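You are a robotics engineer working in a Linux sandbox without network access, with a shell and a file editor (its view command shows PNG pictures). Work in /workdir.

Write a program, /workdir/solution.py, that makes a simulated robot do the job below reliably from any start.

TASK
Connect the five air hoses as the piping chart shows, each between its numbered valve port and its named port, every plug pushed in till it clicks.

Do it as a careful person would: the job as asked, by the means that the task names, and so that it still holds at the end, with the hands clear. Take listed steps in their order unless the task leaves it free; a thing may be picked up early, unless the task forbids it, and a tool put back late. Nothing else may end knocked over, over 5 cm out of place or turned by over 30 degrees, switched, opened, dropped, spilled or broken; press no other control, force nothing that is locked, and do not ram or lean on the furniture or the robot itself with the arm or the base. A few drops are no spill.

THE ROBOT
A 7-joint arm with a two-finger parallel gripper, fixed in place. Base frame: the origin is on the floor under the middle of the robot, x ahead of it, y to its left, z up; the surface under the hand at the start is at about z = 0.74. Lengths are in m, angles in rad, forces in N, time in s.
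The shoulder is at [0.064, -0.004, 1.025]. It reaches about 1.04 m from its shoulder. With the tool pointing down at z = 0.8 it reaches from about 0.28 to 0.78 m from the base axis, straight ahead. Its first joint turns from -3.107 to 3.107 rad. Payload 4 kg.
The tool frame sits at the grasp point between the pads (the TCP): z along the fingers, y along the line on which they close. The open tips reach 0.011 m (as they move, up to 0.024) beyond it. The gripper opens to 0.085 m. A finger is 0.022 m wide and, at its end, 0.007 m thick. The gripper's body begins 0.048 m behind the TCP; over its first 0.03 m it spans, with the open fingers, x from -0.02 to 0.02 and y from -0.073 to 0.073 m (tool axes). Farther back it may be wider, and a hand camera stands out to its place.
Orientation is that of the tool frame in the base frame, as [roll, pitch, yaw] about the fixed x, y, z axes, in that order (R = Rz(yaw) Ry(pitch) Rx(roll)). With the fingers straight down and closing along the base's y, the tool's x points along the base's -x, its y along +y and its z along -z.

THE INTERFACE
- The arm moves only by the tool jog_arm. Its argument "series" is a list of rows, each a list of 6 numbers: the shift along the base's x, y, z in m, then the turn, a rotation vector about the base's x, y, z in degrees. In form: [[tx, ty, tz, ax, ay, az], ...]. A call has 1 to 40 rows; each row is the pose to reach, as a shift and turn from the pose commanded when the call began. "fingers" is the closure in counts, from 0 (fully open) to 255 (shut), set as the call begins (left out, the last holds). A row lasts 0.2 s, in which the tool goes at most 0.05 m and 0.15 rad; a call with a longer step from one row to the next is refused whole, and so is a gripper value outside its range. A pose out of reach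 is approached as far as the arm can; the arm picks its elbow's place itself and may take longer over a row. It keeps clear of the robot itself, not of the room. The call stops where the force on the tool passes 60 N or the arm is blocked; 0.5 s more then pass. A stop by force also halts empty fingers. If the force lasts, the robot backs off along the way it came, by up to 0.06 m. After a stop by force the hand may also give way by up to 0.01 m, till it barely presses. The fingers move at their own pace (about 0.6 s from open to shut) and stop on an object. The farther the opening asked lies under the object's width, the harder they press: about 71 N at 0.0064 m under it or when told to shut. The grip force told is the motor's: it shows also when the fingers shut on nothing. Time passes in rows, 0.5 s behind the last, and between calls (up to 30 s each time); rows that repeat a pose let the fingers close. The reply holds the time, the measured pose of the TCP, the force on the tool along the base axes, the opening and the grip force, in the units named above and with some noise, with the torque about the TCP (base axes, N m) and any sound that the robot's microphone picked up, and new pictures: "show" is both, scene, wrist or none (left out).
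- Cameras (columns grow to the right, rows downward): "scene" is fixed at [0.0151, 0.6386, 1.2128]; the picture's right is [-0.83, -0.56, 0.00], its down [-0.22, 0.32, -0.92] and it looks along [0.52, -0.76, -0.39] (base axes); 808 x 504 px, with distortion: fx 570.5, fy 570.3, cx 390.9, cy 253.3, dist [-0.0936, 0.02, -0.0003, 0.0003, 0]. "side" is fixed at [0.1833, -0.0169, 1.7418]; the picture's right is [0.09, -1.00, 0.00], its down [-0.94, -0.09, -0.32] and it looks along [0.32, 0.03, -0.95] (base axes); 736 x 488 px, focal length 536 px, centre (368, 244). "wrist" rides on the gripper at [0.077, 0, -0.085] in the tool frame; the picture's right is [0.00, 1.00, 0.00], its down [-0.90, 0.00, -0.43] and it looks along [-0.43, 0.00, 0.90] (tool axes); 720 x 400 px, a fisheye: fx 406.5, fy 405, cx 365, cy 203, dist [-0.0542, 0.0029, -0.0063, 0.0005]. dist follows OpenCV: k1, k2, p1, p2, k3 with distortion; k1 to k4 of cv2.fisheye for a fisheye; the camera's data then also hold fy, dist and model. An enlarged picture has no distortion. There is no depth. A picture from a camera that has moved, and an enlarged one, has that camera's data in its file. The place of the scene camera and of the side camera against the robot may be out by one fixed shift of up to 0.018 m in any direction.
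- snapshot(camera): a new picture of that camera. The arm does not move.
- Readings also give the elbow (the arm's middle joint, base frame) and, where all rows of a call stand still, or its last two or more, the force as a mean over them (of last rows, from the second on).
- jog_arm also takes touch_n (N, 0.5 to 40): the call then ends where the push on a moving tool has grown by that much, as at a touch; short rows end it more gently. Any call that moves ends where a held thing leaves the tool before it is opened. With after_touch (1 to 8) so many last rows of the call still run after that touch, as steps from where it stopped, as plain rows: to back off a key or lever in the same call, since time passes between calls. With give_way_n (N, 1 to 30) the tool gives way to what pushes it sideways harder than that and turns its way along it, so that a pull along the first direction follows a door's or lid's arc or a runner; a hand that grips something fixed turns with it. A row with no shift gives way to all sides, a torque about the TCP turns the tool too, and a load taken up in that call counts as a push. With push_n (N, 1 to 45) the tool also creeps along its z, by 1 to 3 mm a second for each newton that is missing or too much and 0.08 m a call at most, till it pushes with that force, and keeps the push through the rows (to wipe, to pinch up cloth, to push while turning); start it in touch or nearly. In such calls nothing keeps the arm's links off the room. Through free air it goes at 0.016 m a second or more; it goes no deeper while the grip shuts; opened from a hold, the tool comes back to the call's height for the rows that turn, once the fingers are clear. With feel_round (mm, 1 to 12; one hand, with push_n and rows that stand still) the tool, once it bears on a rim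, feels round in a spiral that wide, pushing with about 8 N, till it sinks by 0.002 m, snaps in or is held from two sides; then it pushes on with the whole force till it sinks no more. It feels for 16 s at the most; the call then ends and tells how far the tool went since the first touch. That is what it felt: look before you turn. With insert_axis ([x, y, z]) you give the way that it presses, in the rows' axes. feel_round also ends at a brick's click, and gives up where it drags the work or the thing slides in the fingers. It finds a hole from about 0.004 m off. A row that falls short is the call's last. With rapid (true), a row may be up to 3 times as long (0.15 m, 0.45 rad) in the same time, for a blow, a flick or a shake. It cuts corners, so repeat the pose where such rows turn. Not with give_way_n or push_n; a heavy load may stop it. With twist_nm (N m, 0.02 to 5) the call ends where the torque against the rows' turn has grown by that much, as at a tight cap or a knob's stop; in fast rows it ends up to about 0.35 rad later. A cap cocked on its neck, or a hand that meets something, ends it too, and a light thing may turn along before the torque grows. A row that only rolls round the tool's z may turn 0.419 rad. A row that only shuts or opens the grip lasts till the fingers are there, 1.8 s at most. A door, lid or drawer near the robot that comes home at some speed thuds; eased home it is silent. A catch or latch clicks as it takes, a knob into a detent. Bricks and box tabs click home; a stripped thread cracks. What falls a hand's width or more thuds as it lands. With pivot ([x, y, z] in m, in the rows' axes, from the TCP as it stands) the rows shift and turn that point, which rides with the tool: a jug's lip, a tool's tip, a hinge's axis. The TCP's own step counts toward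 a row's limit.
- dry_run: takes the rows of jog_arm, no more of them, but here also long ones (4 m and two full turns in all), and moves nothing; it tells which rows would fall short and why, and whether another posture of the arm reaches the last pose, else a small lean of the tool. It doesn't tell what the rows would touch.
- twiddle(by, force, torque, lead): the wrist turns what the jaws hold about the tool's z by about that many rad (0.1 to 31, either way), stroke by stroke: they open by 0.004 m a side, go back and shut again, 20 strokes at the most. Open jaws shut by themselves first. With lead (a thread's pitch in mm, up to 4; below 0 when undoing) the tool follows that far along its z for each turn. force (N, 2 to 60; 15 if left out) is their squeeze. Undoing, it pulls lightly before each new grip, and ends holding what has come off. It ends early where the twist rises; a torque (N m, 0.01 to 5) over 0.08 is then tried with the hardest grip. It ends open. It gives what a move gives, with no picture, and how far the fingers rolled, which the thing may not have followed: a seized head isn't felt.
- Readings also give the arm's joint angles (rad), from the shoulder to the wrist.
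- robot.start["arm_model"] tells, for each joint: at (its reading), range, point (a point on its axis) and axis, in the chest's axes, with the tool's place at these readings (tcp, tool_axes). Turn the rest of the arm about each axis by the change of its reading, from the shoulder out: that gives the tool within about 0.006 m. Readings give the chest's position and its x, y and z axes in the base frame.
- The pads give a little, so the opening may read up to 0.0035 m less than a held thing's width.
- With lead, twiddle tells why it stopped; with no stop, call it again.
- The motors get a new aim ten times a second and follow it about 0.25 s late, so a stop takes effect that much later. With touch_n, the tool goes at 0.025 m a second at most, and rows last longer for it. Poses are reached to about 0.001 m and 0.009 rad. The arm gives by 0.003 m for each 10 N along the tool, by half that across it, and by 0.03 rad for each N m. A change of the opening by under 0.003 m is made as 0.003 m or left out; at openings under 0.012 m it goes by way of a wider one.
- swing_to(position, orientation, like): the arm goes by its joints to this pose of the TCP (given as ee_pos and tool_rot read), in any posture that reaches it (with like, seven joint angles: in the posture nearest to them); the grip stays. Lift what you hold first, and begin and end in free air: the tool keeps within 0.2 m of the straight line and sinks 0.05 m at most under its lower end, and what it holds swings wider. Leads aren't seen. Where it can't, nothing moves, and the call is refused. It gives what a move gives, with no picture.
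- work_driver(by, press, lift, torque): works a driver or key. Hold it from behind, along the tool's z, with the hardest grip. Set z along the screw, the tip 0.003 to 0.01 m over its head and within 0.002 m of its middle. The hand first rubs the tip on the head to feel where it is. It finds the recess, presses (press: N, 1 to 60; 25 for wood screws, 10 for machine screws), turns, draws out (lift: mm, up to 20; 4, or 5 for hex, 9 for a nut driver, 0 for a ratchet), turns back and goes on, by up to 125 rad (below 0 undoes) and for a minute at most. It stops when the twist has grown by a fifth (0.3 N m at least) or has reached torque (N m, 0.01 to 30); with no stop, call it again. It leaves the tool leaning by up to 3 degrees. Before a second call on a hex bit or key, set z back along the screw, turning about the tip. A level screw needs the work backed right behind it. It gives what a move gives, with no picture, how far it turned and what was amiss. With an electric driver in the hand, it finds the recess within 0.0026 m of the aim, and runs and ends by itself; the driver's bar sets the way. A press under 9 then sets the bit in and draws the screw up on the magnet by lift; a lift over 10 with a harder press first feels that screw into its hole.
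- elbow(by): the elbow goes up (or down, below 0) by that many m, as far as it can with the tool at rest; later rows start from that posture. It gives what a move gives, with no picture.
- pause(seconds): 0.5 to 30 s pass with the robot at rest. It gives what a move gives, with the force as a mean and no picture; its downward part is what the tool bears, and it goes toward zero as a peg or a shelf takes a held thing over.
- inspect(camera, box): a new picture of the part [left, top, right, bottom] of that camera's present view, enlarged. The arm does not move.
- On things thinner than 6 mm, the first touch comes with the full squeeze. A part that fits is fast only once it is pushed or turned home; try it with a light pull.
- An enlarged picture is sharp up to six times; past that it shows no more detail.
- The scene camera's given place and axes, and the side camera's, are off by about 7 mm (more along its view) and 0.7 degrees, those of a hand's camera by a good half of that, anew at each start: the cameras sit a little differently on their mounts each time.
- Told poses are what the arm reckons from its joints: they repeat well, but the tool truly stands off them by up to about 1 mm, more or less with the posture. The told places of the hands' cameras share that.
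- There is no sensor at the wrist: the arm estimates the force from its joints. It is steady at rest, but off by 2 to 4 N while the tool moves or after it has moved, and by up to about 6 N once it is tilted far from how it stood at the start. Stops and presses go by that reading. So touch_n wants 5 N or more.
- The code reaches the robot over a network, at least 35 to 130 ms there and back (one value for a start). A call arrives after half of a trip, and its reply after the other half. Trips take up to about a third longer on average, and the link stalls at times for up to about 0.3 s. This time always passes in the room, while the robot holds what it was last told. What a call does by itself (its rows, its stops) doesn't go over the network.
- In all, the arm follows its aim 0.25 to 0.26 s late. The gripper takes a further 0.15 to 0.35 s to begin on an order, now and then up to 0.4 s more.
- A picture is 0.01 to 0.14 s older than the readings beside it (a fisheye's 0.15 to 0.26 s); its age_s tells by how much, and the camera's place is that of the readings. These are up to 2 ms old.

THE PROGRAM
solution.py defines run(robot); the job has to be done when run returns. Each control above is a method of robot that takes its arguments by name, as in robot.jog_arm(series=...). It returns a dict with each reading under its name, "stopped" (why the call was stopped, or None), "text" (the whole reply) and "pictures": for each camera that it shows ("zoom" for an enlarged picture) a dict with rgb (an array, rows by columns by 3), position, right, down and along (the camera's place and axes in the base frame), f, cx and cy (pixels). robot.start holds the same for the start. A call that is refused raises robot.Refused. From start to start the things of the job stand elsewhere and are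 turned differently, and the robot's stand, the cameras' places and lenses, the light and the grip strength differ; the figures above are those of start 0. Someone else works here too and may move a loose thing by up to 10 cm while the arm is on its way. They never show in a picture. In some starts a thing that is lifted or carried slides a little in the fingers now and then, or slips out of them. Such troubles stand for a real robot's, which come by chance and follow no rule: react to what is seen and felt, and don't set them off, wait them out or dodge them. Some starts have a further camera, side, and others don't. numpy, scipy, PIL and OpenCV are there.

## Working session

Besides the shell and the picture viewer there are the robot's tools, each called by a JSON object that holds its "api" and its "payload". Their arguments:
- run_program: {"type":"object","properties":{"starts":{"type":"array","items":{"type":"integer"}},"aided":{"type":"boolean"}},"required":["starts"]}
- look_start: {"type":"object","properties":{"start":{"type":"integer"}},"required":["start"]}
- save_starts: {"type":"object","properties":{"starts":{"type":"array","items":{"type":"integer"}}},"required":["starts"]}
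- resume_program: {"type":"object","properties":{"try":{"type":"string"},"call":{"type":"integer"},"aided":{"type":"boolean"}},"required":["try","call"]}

Start 0 reads:
time_s: 0.0
ee_pos: [0.287, 0.2428, 1.1245]
tool_rot: [-3.141, -0.002, -3.14]
wrist_force: [0.0, 0.0, 0.0]
ft_torque: [0.0, 0.0, 0.0]
width: 0.0852
grasp_force: 0.0
joint angles: [0.796, 0.044, -0.017, 1.562, 0.0, 1.536, 2.33]
elbow: [0.0771, 0.0101, 1.4449]
chest position: [0.0002, -0.0, 1.025]
chest axes: [[1.0, 0.0004, 0.0], [-0.0004, 1.0, 0.0], [0.0, 0.0, 1.0]]
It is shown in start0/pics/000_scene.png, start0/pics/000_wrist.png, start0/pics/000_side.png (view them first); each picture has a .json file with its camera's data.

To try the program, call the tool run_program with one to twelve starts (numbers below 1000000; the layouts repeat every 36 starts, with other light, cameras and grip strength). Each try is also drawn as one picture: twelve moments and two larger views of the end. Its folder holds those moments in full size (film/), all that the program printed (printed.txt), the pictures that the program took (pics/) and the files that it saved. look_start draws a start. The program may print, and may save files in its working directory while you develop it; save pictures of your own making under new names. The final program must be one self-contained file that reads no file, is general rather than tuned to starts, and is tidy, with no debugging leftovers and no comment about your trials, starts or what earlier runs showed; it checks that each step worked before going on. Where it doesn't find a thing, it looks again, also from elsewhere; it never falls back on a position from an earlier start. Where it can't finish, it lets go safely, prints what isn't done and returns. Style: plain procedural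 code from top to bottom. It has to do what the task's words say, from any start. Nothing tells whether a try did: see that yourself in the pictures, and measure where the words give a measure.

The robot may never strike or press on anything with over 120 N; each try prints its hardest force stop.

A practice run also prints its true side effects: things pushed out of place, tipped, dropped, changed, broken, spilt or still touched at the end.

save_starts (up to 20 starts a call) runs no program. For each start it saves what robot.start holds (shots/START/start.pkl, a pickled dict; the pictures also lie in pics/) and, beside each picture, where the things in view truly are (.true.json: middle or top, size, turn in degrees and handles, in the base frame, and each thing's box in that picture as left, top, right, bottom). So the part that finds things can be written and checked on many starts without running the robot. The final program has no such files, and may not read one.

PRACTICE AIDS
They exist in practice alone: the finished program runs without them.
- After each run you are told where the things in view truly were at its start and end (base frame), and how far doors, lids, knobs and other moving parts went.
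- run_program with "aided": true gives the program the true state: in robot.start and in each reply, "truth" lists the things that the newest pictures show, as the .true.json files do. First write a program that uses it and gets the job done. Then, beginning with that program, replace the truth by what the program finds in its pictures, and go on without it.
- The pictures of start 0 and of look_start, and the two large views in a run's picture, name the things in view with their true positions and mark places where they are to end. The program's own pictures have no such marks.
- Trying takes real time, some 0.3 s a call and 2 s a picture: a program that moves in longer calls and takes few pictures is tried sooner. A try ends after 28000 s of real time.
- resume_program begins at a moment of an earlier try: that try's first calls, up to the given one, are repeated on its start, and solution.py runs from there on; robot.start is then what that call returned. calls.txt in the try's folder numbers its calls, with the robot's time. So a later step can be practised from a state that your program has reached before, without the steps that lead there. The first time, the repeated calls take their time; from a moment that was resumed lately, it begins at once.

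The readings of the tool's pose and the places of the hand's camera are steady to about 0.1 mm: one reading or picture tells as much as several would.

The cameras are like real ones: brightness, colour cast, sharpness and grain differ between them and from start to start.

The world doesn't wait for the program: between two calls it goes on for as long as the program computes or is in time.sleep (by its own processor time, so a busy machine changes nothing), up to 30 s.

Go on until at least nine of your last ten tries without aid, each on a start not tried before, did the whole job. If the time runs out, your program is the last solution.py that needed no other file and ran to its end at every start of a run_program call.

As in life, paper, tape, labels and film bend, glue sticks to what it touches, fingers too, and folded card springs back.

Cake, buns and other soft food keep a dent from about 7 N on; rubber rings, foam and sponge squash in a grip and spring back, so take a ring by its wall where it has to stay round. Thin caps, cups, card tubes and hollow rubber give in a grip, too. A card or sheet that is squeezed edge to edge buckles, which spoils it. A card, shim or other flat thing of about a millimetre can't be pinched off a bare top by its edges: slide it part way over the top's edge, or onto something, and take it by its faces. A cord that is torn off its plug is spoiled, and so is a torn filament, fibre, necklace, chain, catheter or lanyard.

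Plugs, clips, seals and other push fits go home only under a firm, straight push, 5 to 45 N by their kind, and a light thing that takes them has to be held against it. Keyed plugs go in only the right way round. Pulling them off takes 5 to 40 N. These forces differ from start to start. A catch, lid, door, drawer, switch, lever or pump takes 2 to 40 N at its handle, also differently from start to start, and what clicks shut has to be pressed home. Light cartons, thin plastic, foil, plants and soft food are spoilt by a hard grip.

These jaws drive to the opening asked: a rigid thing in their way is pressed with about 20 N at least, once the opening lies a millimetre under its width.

```bash
cd /workdir; ls -laR . | head -50; for f in start0/pics/*.json; do echo $f; cat $f; echo; done; nproc; free -g; python3 -c "import cv2, scipy, numpy; print(cv2.__version__, scipy.__version__, numpy.__version__)"; pip list 2>/dev/null
```

```text
.:
total 16
drwxr-xr-x  4 agent agent 4096 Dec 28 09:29 .
drwxr-xr-x 22 root  root  4096 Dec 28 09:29 ..
drwxr-xr-x  2 agent agent 4096 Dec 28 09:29 pics
drwxr-xr-x  3 agent agent 4096 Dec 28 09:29 start0

./pics:
total 8
drwxr-xr-x 2 agent agent 4096 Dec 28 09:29 .
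drwxr-xr-x 4 agent agent 4096 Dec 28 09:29 ..

./start0:
total 12
drwxr-xr-x 3 agent agent 4096 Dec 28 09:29 .
drwxr-xr-x 4 agent agent 4096 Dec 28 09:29 ..
drwxr-xr-x 2 agent agent 4096 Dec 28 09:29 pics

./start0/pics:
total 1416
drwxr-xr-x 2 agent agent   4096 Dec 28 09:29 .
drwxr-xr-x 3 agent agent   4096 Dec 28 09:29 ..
-rw-r--r-- 1 agent agent    273 Jan  1  1970 000_scene.json
-rw-r--r-- 1 agent agent 634265 Jan  1  1970 000_scene.png
-rw-r--r-- 1 agent agent    196 Jan  1  1970 000_side.json
-rw-r--r-- 1 agent agent 471388 Jan  1  1970 000_side.png
-rw-r--r-- 1 agent agent    267 Jan  1  1970 000_wrist.json
-rw-r--r-- 1 agent agent 316218 Jan  1  1970 000_wrist.png
start0/pics/000_scene.json
{"position": [0.0151, 0.6386, 1.2128], "right": [-0.8282, -0.5604, 0.0], "down": [-0.2162, 0.3196, -0.9226], "along": [0.517, -0.7641, -0.3858], "f": 570.5, "cx": 390.9, "cy": 253.3, "fy": 570.3, "dist": [-0.0936, 0.02, -0.0003, 0.0003, 0], "model": "radial", "age_s": 0.1}
start0/pics/000_side.json
{"position": [0.1833, -0.0169, 1.7418], "right": [0.0939, -0.9956, 0.0], "down": [-0.9433, -0.089, -0.3197], "along": [0.3182, 0.03, -0.9475], "f": 535.9, "cx": 368.0, "cy": 244.0, "age_s": 0.088}
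start0/pics/000_wrist.json
{"position": [0.2106, 0.243, 1.21], "right": [-0.0024, 1.0, 0.0017], "down": [0.9038, 0.0014, 0.428], "along": [0.428, 0.0026, -0.9038], "f": 406.5, "cx": 365.0, "cy": 203.0, "fy": 405.0, "dist": [-0.0542, 0.0029, -0.0063, 0.0005], "model": "fisheye", "age_s": 0.187}
2
               total        used        free      shared  buff/cache   available
Mem:               3           0           3           0           0           3
Swap:              0           0           0
4.12.0 1.16.1 2.3.5
```

View /workdir/start0/pics/000_scene.png

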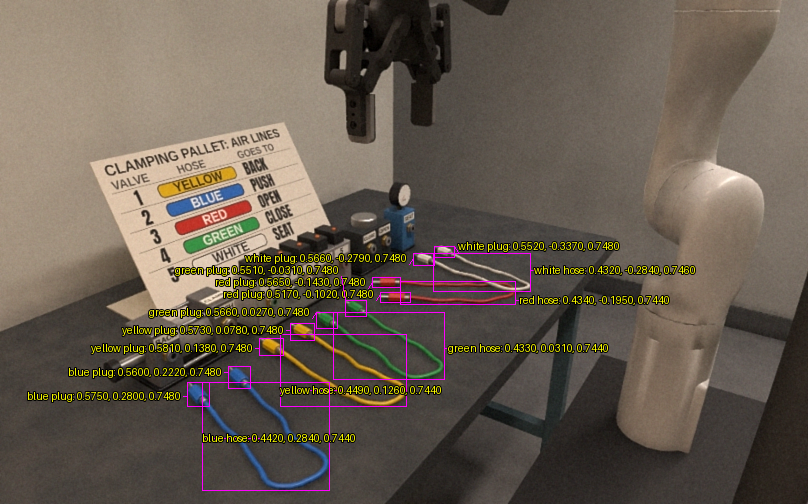

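View /workdir/start0/pics/000_wrist.png

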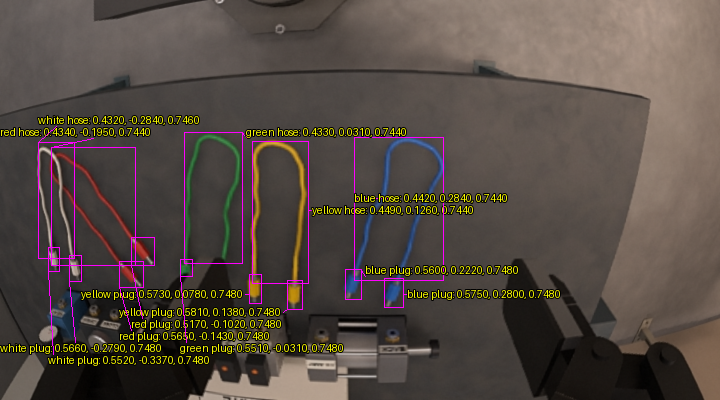

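View /workdir/start0/pics/000_side.png

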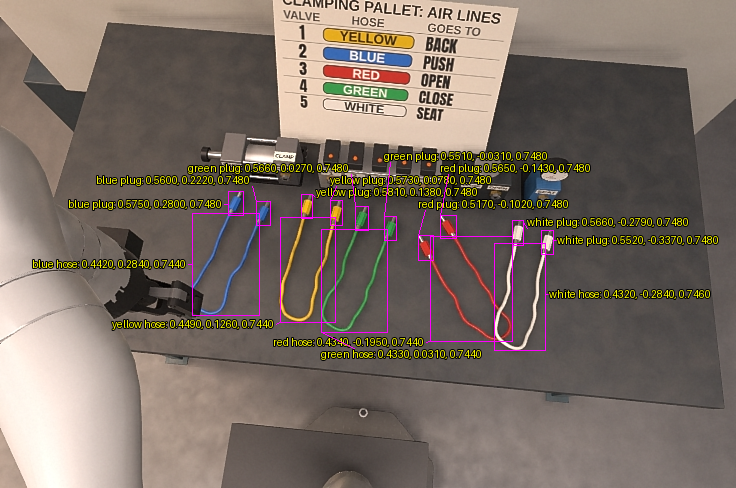

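{"api": "save_starts", "payload": {"starts": [0,1,2,3,4,5,6,7,8,9,10,11,12,13,14,15,16,17,18,19]}}

```text
shots/0: start.pkl, pics/000_scene.true.json, pics/000_wrist.true.json, pics/000_side.true.json
shots/1: start.pkl, pics/000_scene.true.json, pics/000_wrist.true.json, pics/000_side.true.json
shots/2: start.pkl, pics/000_scene.true.json, pics/000_wrist.true.json, pics/000_side.true.json
shots/3: start.pkl, pics/000_scene.true.json, pics/000_wrist.true.json, pics/000_side.true.json
shots/4: start.pkl, pics/000_scene.true.json, pics/000_wrist.true.json, pics/000_side.true.json
shots/5: start.pkl, pics/000_scene.true.json, pics/000_wrist.true.json, pics/000_side.true.json
shots/6: start.pkl, pics/000_scene.true.json, pics/000_wrist.true.json, pics/000_side.true.json
shots/7: start.pkl, pics/000_scene.true.json, pics/000_wrist.true.json, pics/000_side.true.json
shots/8: start.pkl, pics/000_scene.true.json, pics/000_wrist.true.json, pics/000_side.true.json
shots/9: start.pkl, pics/000_scene.true.json, pics/000_wrist.true.json, pics/000_side.true.json
shots/10: start.pkl, pics/000_scene.true.json, pics/000_wrist.true.json, pics/000_side.true.json
shots/11: start.pkl, pics/000_scene.true.json, pics/000_wrist.true.json, pics/000_side.true.json
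shots/12: start.pkl, pics/000_scene.true.json, pics/000_wrist.true.json, pics/000_side.true.json
shots/13: start.pkl, pics/000_scene.true.json, pics/000_wrist.true.json, pics/000_side.true.json
shots/14: start.pkl, pics/000_scene.true.json, pics/000_wrist.true.json, pics/000_side.true.json
shots/15: start.pkl, pics/000_scene.true.json, pics/000_wrist.true.json, pics/000_side.true.json
shots/16: start.pkl, pics/000_scene.true.json, pics/000_wrist.true.json, pics/000_side.true.json
shots/17: start.pkl, pics/000_scene.true.json, pics/000_wrist.true.json, pics/000_side.true.json
shots/18: start.pkl, pics/000_scene.true.json, pics/000_wrist.true.json, pics/000_side.true.json
shots/19: start.pkl, pics/000_scene.true.json, pics/000_wrist.true.json, pics/000_side.true.json
```

```bash
cd /workdir; ls shots/0 shots/0/pics; cat shots/0/pics/000_side.true.json; echo; python3 -c "
import pickle
d=pickle.load(open('shots/0/start.pkl','rb'))
for k,v in d.items():
    if k=='pictures':
        for c,p in v.items(): print(c,{a:(b if a!='rgb' else b.shape) for a,b in p.items()})
    else: print(k,v)
for s in range(20):
    d=pickle.load(open(f'shots/{s}/start.pkl','rb'))
    print(s,d['ee_pos'],d['tool_rot'],[(c,p['rgb'].shape,p['position'],p['f']) for c,p in d['pictures'].items()])
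"
```

```text
shots/0:
pics
start.pkl

shots/0/pics:
000_scene.json
000_scene.png
000_scene.true.json
000_side.json
000_side.png
000_side.true.json
000_wrist.json
000_wrist.png
000_wrist.true.json
{"time_s": 0.0, "things": [{"name": "yellow hose", "centre": [0.449, 0.126, 0.744], "corners": [[0.358, 0.113, 0.743], [0.55, 0.081, 0.748], [0.558, 0.141, 0.748], [0.365, 0.152, 0.743]], "top_z": 0.748, "box": [280, 217, 335, 322]}, {"name": "yellow plug", "centre": [0.581, 0.138, 0.748], "size": [0.016, 0.016, 0.051], "yaw": -98.0, "tilt": 90, "foot_top_z": [0.74, 0.756], "box": [301, 194, 312, 218]}, {"name": "yellow plug", "centre": [0.573, 0.078, 0.748], "size": [0.016, 0.016, 0.051], "yaw": -98.0, "tilt": 90, "foot_top_z": [0.74, 0.756], "box": [330, 200, 342, 225]}, {"name": "blue hose", "centre": [0.442, 0.284, 0.744], "corners": [[0.356, 0.276, 0.743], [0.537, 0.228, 0.748], [0.552, 0.286, 0.748], [0.372, 0.331, 0.743]], "top_z": 0.748, "box": [192, 213, 259, 315]}, {"name": "blue plug", "centre": [0.575, 0.28, 0.748], "size": [0.016, 0.016, 0.051], "yaw": -105.0, "tilt": 90, "foot_top_z": [0.74, 0.756], "box": [228, 191, 243, 215]}, {"name": "blue plug", "centre": [0.56, 0.222, 0.748], "size": [0.016, 0.016, 0.051], "yaw": -105.0, "tilt": 90, "foot_top_z": [0.74, 0.756], "box": [256, 201, 270, 225]}, {"name": "red hose", "centre": [0.434, -0.195, 0.744], "corners": [[0.355, -0.235, 0.743], [0.379, -0.268, 0.743], [0.545, -0.156, 0.748], [0.497, -0.113, 0.748]], "top_z": 0.748, "box": [430, 236, 512, 341]}, {"name": "red plug", "centre": [0.517, -0.102, 0.748], "size": [0.016, 0.016, 0.051], "yaw": -60.0, "tilt": 90, "foot_top_z": [0.74, 0.756], "box": [418, 235, 433, 260]}, {"name": "red plug", "centre": [0.565, -0.143, 0.748], "size": [0.016, 0.016, 0.051], "yaw": -57.0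, "tilt": 90, "foot_top_z": [0.74, 0.756], "box": [440, 215, 456, 238]}, {"name": "green hose", "centre": [0.433, 0.031, 0.744], "corners": [[0.346, 0.032, 0.743], [0.528, -0.025, 0.748], [0.543, 0.033, 0.748], [0.363, 0.079, 0.743]], "top_z": 0.748, "box": [321, 229, 387, 332]}, {"name": "green plug", "centre": [0.566, 0.027, 0.748], "size": [0.016, 0.016, 0.051], "yaw": -105.0, "tilt": 90, "foot_top_z": [0.74, 0.756], "box": [355, 206, 368, 230]}, {"name": "green plug", "centre": [0.551, -0.031, 0.748], "size": [0.016, 0.016, 0.051], "yaw": -105.0, "tilt": 90, "foot_top_z": [0.74, 0.756], "box": [384, 216, 396, 240]}, {"name": "white hose", "centre": [0.432, -0.284, 0.746], "corners": [[0.343, -0.289, 0.744], [0.529, -0.331, 0.748], [0.543, -0.275, 0.748], [0.36, -0.242, 0.749]], "top_z": 0.75, "box": [494, 243, 545, 350]}, {"name": "white plug", "centre": [0.566, -0.279, 0.748], "size": [0.016, 0.016, 0.051], "yaw": -100.0, "tilt": 90, "foot_top_z": [0.74, 0.756], "box": [512, 220, 523, 245]}, {"name": "white plug", "centre": [0.552, -0.337, 0.748], "size": [0.016, 0.016, 0.051], "yaw": -105.0, "tilt": 90, "foot_top_z": [0.74, 0.756], "box": [541, 230, 553, 254]}]}
stopped None
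text time_s: 0.0
ee_pos: [0.287, 0.2428, 1.1245]
tool_rot: [-3.141, -0.002, -3.14]
wrist_force: [0.0, 0.0, 0.0]
ft_torque: [0.0, 0.0, 0.0]
width: 0.0852
grasp_force: 0.0
joint angles: [0.796, 0.044, -0.017, 1.562, 0.0, 1.536, 2.33]
elbow: [0.0771, 0.0101, 1.4449]
chest position: [0.0002, -0.0, 1.025]
chest axes: [[1.0, 0.0004, 0.0], [-0.0004, 1.0, 0.0], [0.0, 0.0, 1.0]]
time_s 0.0
ee_pos [0.287, 0.2428, 1.1245]
tool_rot [-3.141, -0.002, -3.14]
wrist_force [0.0, 0.0, 0.0]
ft_torque [0.0, 0.0, 0.0]
width 0.0852
grasp_force 0.0
joint angles [0.796, 0.044, -0.017, 1.562, 0.0, 1.536, 2.33]
elbow [0.0771, 0.0101, 1.4449]
chest position [0.0002, -0.0, 1.025]
chest axes [[1.0, 0.0004, 0.0], [-0.0004, 1.0, 0.0], [0.0, 0.0, 1.0]]
scene {'position': array([0.0151, 0.6386, 1.2128]), 'right': array([-0.8282, -0.5604,  0.    ]), 'down': array([-0.2162,  0.3196, -0.9226]), 'along': array([ 0.517 , -0.7641, -0.3858]), 'f': 570.5, 'cx': 390.9, 'cy': 253.3, 'fy': 570.3, 'dist': array([-0.0936,  0.02  , -0.0003,  0.0003,  0.    ]), 'model': 'radial', 'age_s': 0.1, 'rgb': (504, 808, 3)}
wrist {'position': array([0.2106, 0.243 , 1.21  ]), 'right': array([-0.0024,  1.    ,  0.0017]), 'down': array([0.9038, 0.0014, 0.428 ]), 'along': array([ 0.428 ,  0.0026, -0.9038]), 'f': 406.5, 'cx': 365.0, 'cy': 203.0, 'fy': 405.0, 'dist': array([-0.0542,  0.0029, -0.0063,  0.0005]), 'model': 'fisheye', 'age_s': 0.187, 'rgb': (400, 720, 3)}
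side {'position': array([ 0.1833, -0.0169,  1.7418]), 'right': array([ 0.0939, -0.9956,  0.    ]), 'down': array([-0.9433, -0.089 , -0.3197]), 'along': array([ 0.3182,  0.03  , -0.9475]), 'f': 535.9, 'cx': 368.0, 'cy': 244.0, 'age_s': 0.088, 'rgb': (488, 736, 3)}
arm_model {'at': [0.79622, 0.04433, -0.01833, 1.5612, -0.00017, 1.53641, 2.32914], 'range': [[-3.05433, 3.05433], [-2.19911, 2.19911], [-3.05433, 3.05433], [0.03491, 2.53073], [-3.05433, 3.05433], [-2.04204, 2.04204], [-3.05433, 3.05433]], 'point': [[0.06, 0.0, -0.1284], [0.0638, -0.0038, 0.0], [0.0749, -0.0016, 0.2102], [0.0768, 0.0095, 0.4204], [0.2151, 0.1654, 0.4131], [0.2876, 0.2425, 0.4094], [0.2873, 0.2427, 0.242]], 'axis': [[0.0, 0.0, 1.0], [-0.7147, 0.6994, 0.0], [-0.031, -0.0316, -0.999], [-0.7274, 0.6862, 0.0008], [-0.6858, -0.727, 0.0347], [-0.7274, 0.6862, 0.001], [0.001, -0.0004, 1.0]], 'slides': [False, False, False, False, False, False, False], 'tcp': [0.2872, 0.2427, 0.0999], 'tool_axes': [[-1.0, -0.0021, 0.001], [-0.0021, 1.0, 0.0004], [-0.001, 0.0004, -1.0]]}
0 [0.287, 0.2428, 1.1245] [-3.141, -0.002, -3.14] [('scene', (504, 808, 3), array([0.0151, 0.6386, 1.2128]), 570.5), ('wrist', (400, 720, 3), array([0.2106, 0.243 , 1.21  ]), 406.5), ('side', (488, 736, 3), array([ 0.1833, -0.0169,  1.7418]), 535.9)]
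1 [0.4034, 0.1553, 1.1169] [3.141, 0.0, 3.138] [('scene', (504, 808, 3), array([ 0.3445, -0.2737,  1.7061]), 639.8), ('wrist', (400, 720, 3), array([0.3264, 0.1561, 1.2021]), 406.5), ('side', (488, 736, 3), array([0.5953, 0.3459, 1.7056]), 631.6)]
2 [0.4434, -0.3144, 1.0419] [-3.141, 0.0, -3.14] [('scene', (504, 808, 3), array([0.1791, 0.797 , 1.1014]), 602.1), ('wrist', (400, 720, 3), array([ 0.3661, -0.3143,  1.1271]), 406.5), ('side', (488, 736, 3), array([0.0866, 0.2812, 2.0607]), 670.4)]
3 [0.058, 0.3717, 1.0841] [-3.141, 0.0, 3.142] [('scene', (504, 808, 3), array([ 0.704 , -0.2811,  1.2387]), 559.7), ('wrist', (400, 720, 3), array([-0.0188,  0.3721,  1.1691]), 406.5), ('side', (488, 736, 3), array([0.2688, 0.3125, 1.7877]), 520.9)]
4 [0.4235, -0.1791, 1.0977] [3.142, 0.0, 3.142] [('scene', (504, 808, 3), array([ 0.2369, -0.7373,  1.2803]), 553.2), ('wrist', (400, 720, 3), array([ 0.3467, -0.1799,  1.1827]), 406.5), ('side', (488, 736, 3), array([0.1557, 0.5318, 1.5102]), 557.6)]
5 [0.4295, -0.3331, 1.0618] [-3.14, 0.0, -3.138] [('scene', (504, 808, 3), array([0.3643, 0.712 , 1.0703]), 616.3), ('wrist', (400, 720, 3), array([ 0.3532, -0.333 ,  1.147 ]), 406.5), ('side', (488, 736, 3), array([-0.0302,  0.4407,  1.404 ]), 593.0)]
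6 [0.2209, 0.4028, 1.032] [-3.14, 0.0, -3.14] [('scene', (504, 808, 3), array([-0.4375,  0.2932,  1.1354]), 588.1), ('wrist', (400, 720, 3), array([0.1437, 0.4027, 1.117 ]), 406.5), ('side', (488, 736, 3), array([0.4615, 0.0924, 1.7381]), 565.2)]
7 [0.3034, -0.3406, 1.1117] [3.142, 0.0, 3.142] [('scene', (504, 808, 3), array([ 0.1835, -0.8551,  1.2619]), 587.9), ('wrist', (400, 720, 3), array([ 0.2261, -0.3407,  1.1969]), 406.5), ('side', (488, 736, 3), array([0.3815, 0.4906, 1.5481]), 654.9)]
8 [0.3189, 0.3021, 1.0346] [-3.141, 0.0, -3.141] [('scene', (504, 808, 3), array([ 0.891 , -0.1883,  1.1694]), 534.7), ('wrist', (400, 720, 3), array([0.2419, 0.3017, 1.1195]), 406.5), ('side', (488, 736, 3), array([-0.1581,  0.6435,  1.5302]), 564.3)]
9 [0.3428, -0.3058, 1.0772] [-3.141, -0.002, 3.142] [('scene', (504, 808, 3), array([0.1468, 0.7372, 1.0981]), 584.9), ('wrist', (400, 720, 3), array([ 0.2655, -0.3058,  1.1624]), 406.5), ('side', (488, 736, 3), array([-0.151 ,  1.2119,  1.7297]), 670.4)]
10 [0.4293, -0.1637, 1.1247] [3.142, 0.0, -3.142] [('scene', (504, 808, 3), array([0.2648, 0.7486, 1.1126]), 565.6), ('wrist', (400, 720, 3), array([ 0.3522, -0.164 ,  1.2098]), 406.5), ('side', (488, 736, 3), array([ 0.7293, -0.0552,  1.7331]), 609.3)]
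11 [0.3351, 0.1707, 1.1264] [3.142, 0.0, -3.14] [('scene', (504, 808, 3), array([0.3234, 0.7963, 1.0813]), 583.3), ('wrist', (400, 720, 3), array([0.2581, 0.1708, 1.2113]), 406.5), ('side', (488, 736, 3), array([ 0.2779, -0.0476,  1.7601]), 529.0)]
12 [0.4713, 0.0107, 1.0329] [-3.14, 0.002, 3.142] [('scene', (504, 808, 3), array([0.295 , 0.8048, 1.1473]), 532.9), ('wrist', (400, 720, 3), array([0.3941, 0.0109, 1.1179]), 406.5), ('side', (488, 736, 3), array([ 0.0051, -0.6592,  1.1484]), 636.5)]
13 [0.1085, 0.3604, 1.0931] [-3.141, 0.0, -3.142] [('scene', (504, 808, 3), array([ 0.7855, -0.2166,  1.2722]), 540.5), ('wrist', (400, 720, 3), array([0.0319, 0.3609, 1.1781]), 406.5), ('side', (488, 736, 3), array([0.443 , 0.0931, 1.7083]), 603.8)]
14 [0.4691, 0.0244, 1.0525] [-3.14, 0.0, -3.141] [('scene', (504, 808, 3), array([0.3233, 0.7739, 1.0753]), 563.4), ('wrist', (400, 720, 3), array([0.392 , 0.0242, 1.1374]), 406.5), ('side', (488, 736, 3), array([ 0.5519, -0.2662,  1.7306]), 606.8)]
15 [0.3624, 0.1002, 1.1418] [-3.138, -0.002, -3.14] [('scene', (504, 808, 3), array([0.2957, 0.8234, 1.128 ]), 562.0), ('wrist', (400, 720, 3), array([0.2858, 0.1005, 1.2266]), 406.5), ('side', (488, 736, 3), array([ 0.2952, -0.237 ,  1.7464]), 653.2)]
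16 [0.2641, 0.2677, 1.1121] [3.141, 0.0, -3.141] [('scene', (504, 808, 3), array([-0.3572,  0.7181,  1.0764]), 585.7), ('wrist', (400, 720, 3), array([0.1874, 0.2672, 1.1975]), 406.5), ('side', (488, 736, 3), array([0.3185, 0.1871, 1.7821]), 482.5)]
17 [0.4586, -0.0383, 1.083] [3.141, 0.002, -3.14] [('scene', (504, 808, 3), array([0.2985, 0.7015, 1.1107]), 619.3), ('wrist', (400, 720, 3), array([ 0.382 , -0.0378,  1.168 ]), 406.5), ('side', (488, 736, 3), array([ 0.7375, -0.0531,  2.1205]), 670.4)]
18 [0.2636, 0.2686, 1.1154] [-3.142, 0.0, -3.141] [('scene', (504, 808, 3), array([-0.4221,  0.7979,  1.095 ]), 606.5), ('wrist', (400, 720, 3), array([0.1864, 0.2686, 1.2003]), 406.5), ('side', (488, 736, 3), array([0.1439, 0.3988, 1.7875]), 474.3)]
19 [0.1819, 0.3296, 1.1166] [3.14, 0.002, 3.141] [('scene', (504, 808, 3), array([ 0.9556, -0.3404,  1.1731]), 552.8), ('wrist', (400, 720, 3), array([0.1045, 0.329 , 1.2015]), 406.5), ('side', (488, 736, 3), array([-0.335 ,  0.3464,  1.1719]), 606.9)]
```

{"api": "save_starts", "payload": {"starts": [20,21,22,23,24,25,26,27,28,29,30,31,32,33,34,35]}}

```text
shots/20: start.pkl, pics/000_scene.true.json, pics/000_wrist.true.json, pics/000_side.true.json
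shots/21: start.pkl, pics/000_scene.true.json, pics/000_wrist.true.json, pics/000_side.true.json
shots/22: start.pkl, pics/000_scene.true.json, pics/000_wrist.true.json, pics/000_side.true.json
shots/23: start.pkl, pics/000_scene.true.json, pics/000_wrist.true.json, pics/000_side.true.json
shots/24: start.pkl, pics/000_scene.true.json, pics/000_wrist.true.json, pics/000_side.true.json
shots/25: start.pkl, pics/000_scene.true.json, pics/000_wrist.true.json, pics/000_side.true.json
shots/26: start.pkl, pics/000_scene.true.json, pics/000_wrist.true.json, pics/000_side.true.json
shots/27: start.pkl, pics/000_scene.true.json, pics/000_wrist.true.json, pics/000_side.true.json
shots/28: start.pkl, pics/000_scene.true.json, pics/000_wrist.true.json, pics/000_side.true.json
shots/29: start.pkl, pics/000_scene.true.json, pics/000_wrist.true.json, pics/000_side.true.json
shots/30: start.pkl, pics/000_scene.true.json, pics/000_wrist.true.json, pics/000_side.true.json
shots/31: start.pkl, pics/000_scene.true.json, pics/000_wrist.true.json, pics/000_side.true.json
shots/32: start.pkl, pics/000_scene.true.json, pics/000_wrist.true.json, pics/000_side.true.json
shots/33: start.pkl, pics/000_scene.true.json, pics/000_wrist.true.json, pics/000_side.true.json
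shots/34: start.pkl, pics/000_scene.true.json, pics/000_wrist.true.json, pics/000_side.true.json
shots/35: start.pkl, pics/000_scene.true.json, pics/000_wrist.true.json, pics/000_side.true.json
```

```bash
cd /workdir; mkdir -p tmp; cat > tmp/mont.py <<'E'
import pickle,sys,cv2,numpy as np
cam=sys.argv[1]; ss=[int(x) for x in sys.argv[3:]]
ims=[]
for s in ss:
    d=pickle.load(open(f'shots/{s}/start.pkl','rb'))
    if cam not in d['pictures']:
        im=np.zeros((488,736,3),np.uint8)
    else: im=d['pictures'][cam]['rgb'][:,:,::-1].copy()
    cv2.putText(im,str(s),(5,25),0,0.9,(0,255,255),2)
    ims.append(im)
while len(ims)%3: ims.append(ims[0]*0)
cv2.imwrite(sys.argv[2],np.vstack([np.hstack(ims[i:i+3]) for i in range(0,len(ims),3)]))
E
python3 tmp/mont.py side tmp/a.png 0 1 2 3 4 5 6 7 8; python3 tmp/mont.py scene tmp/b.png 0 1 2 3 4 5 6 7 8;  python3 tmp/mont.py wrist tmp/c.png 0 1 2 3 4 5 6 7 8
```

```text
(no output)
```

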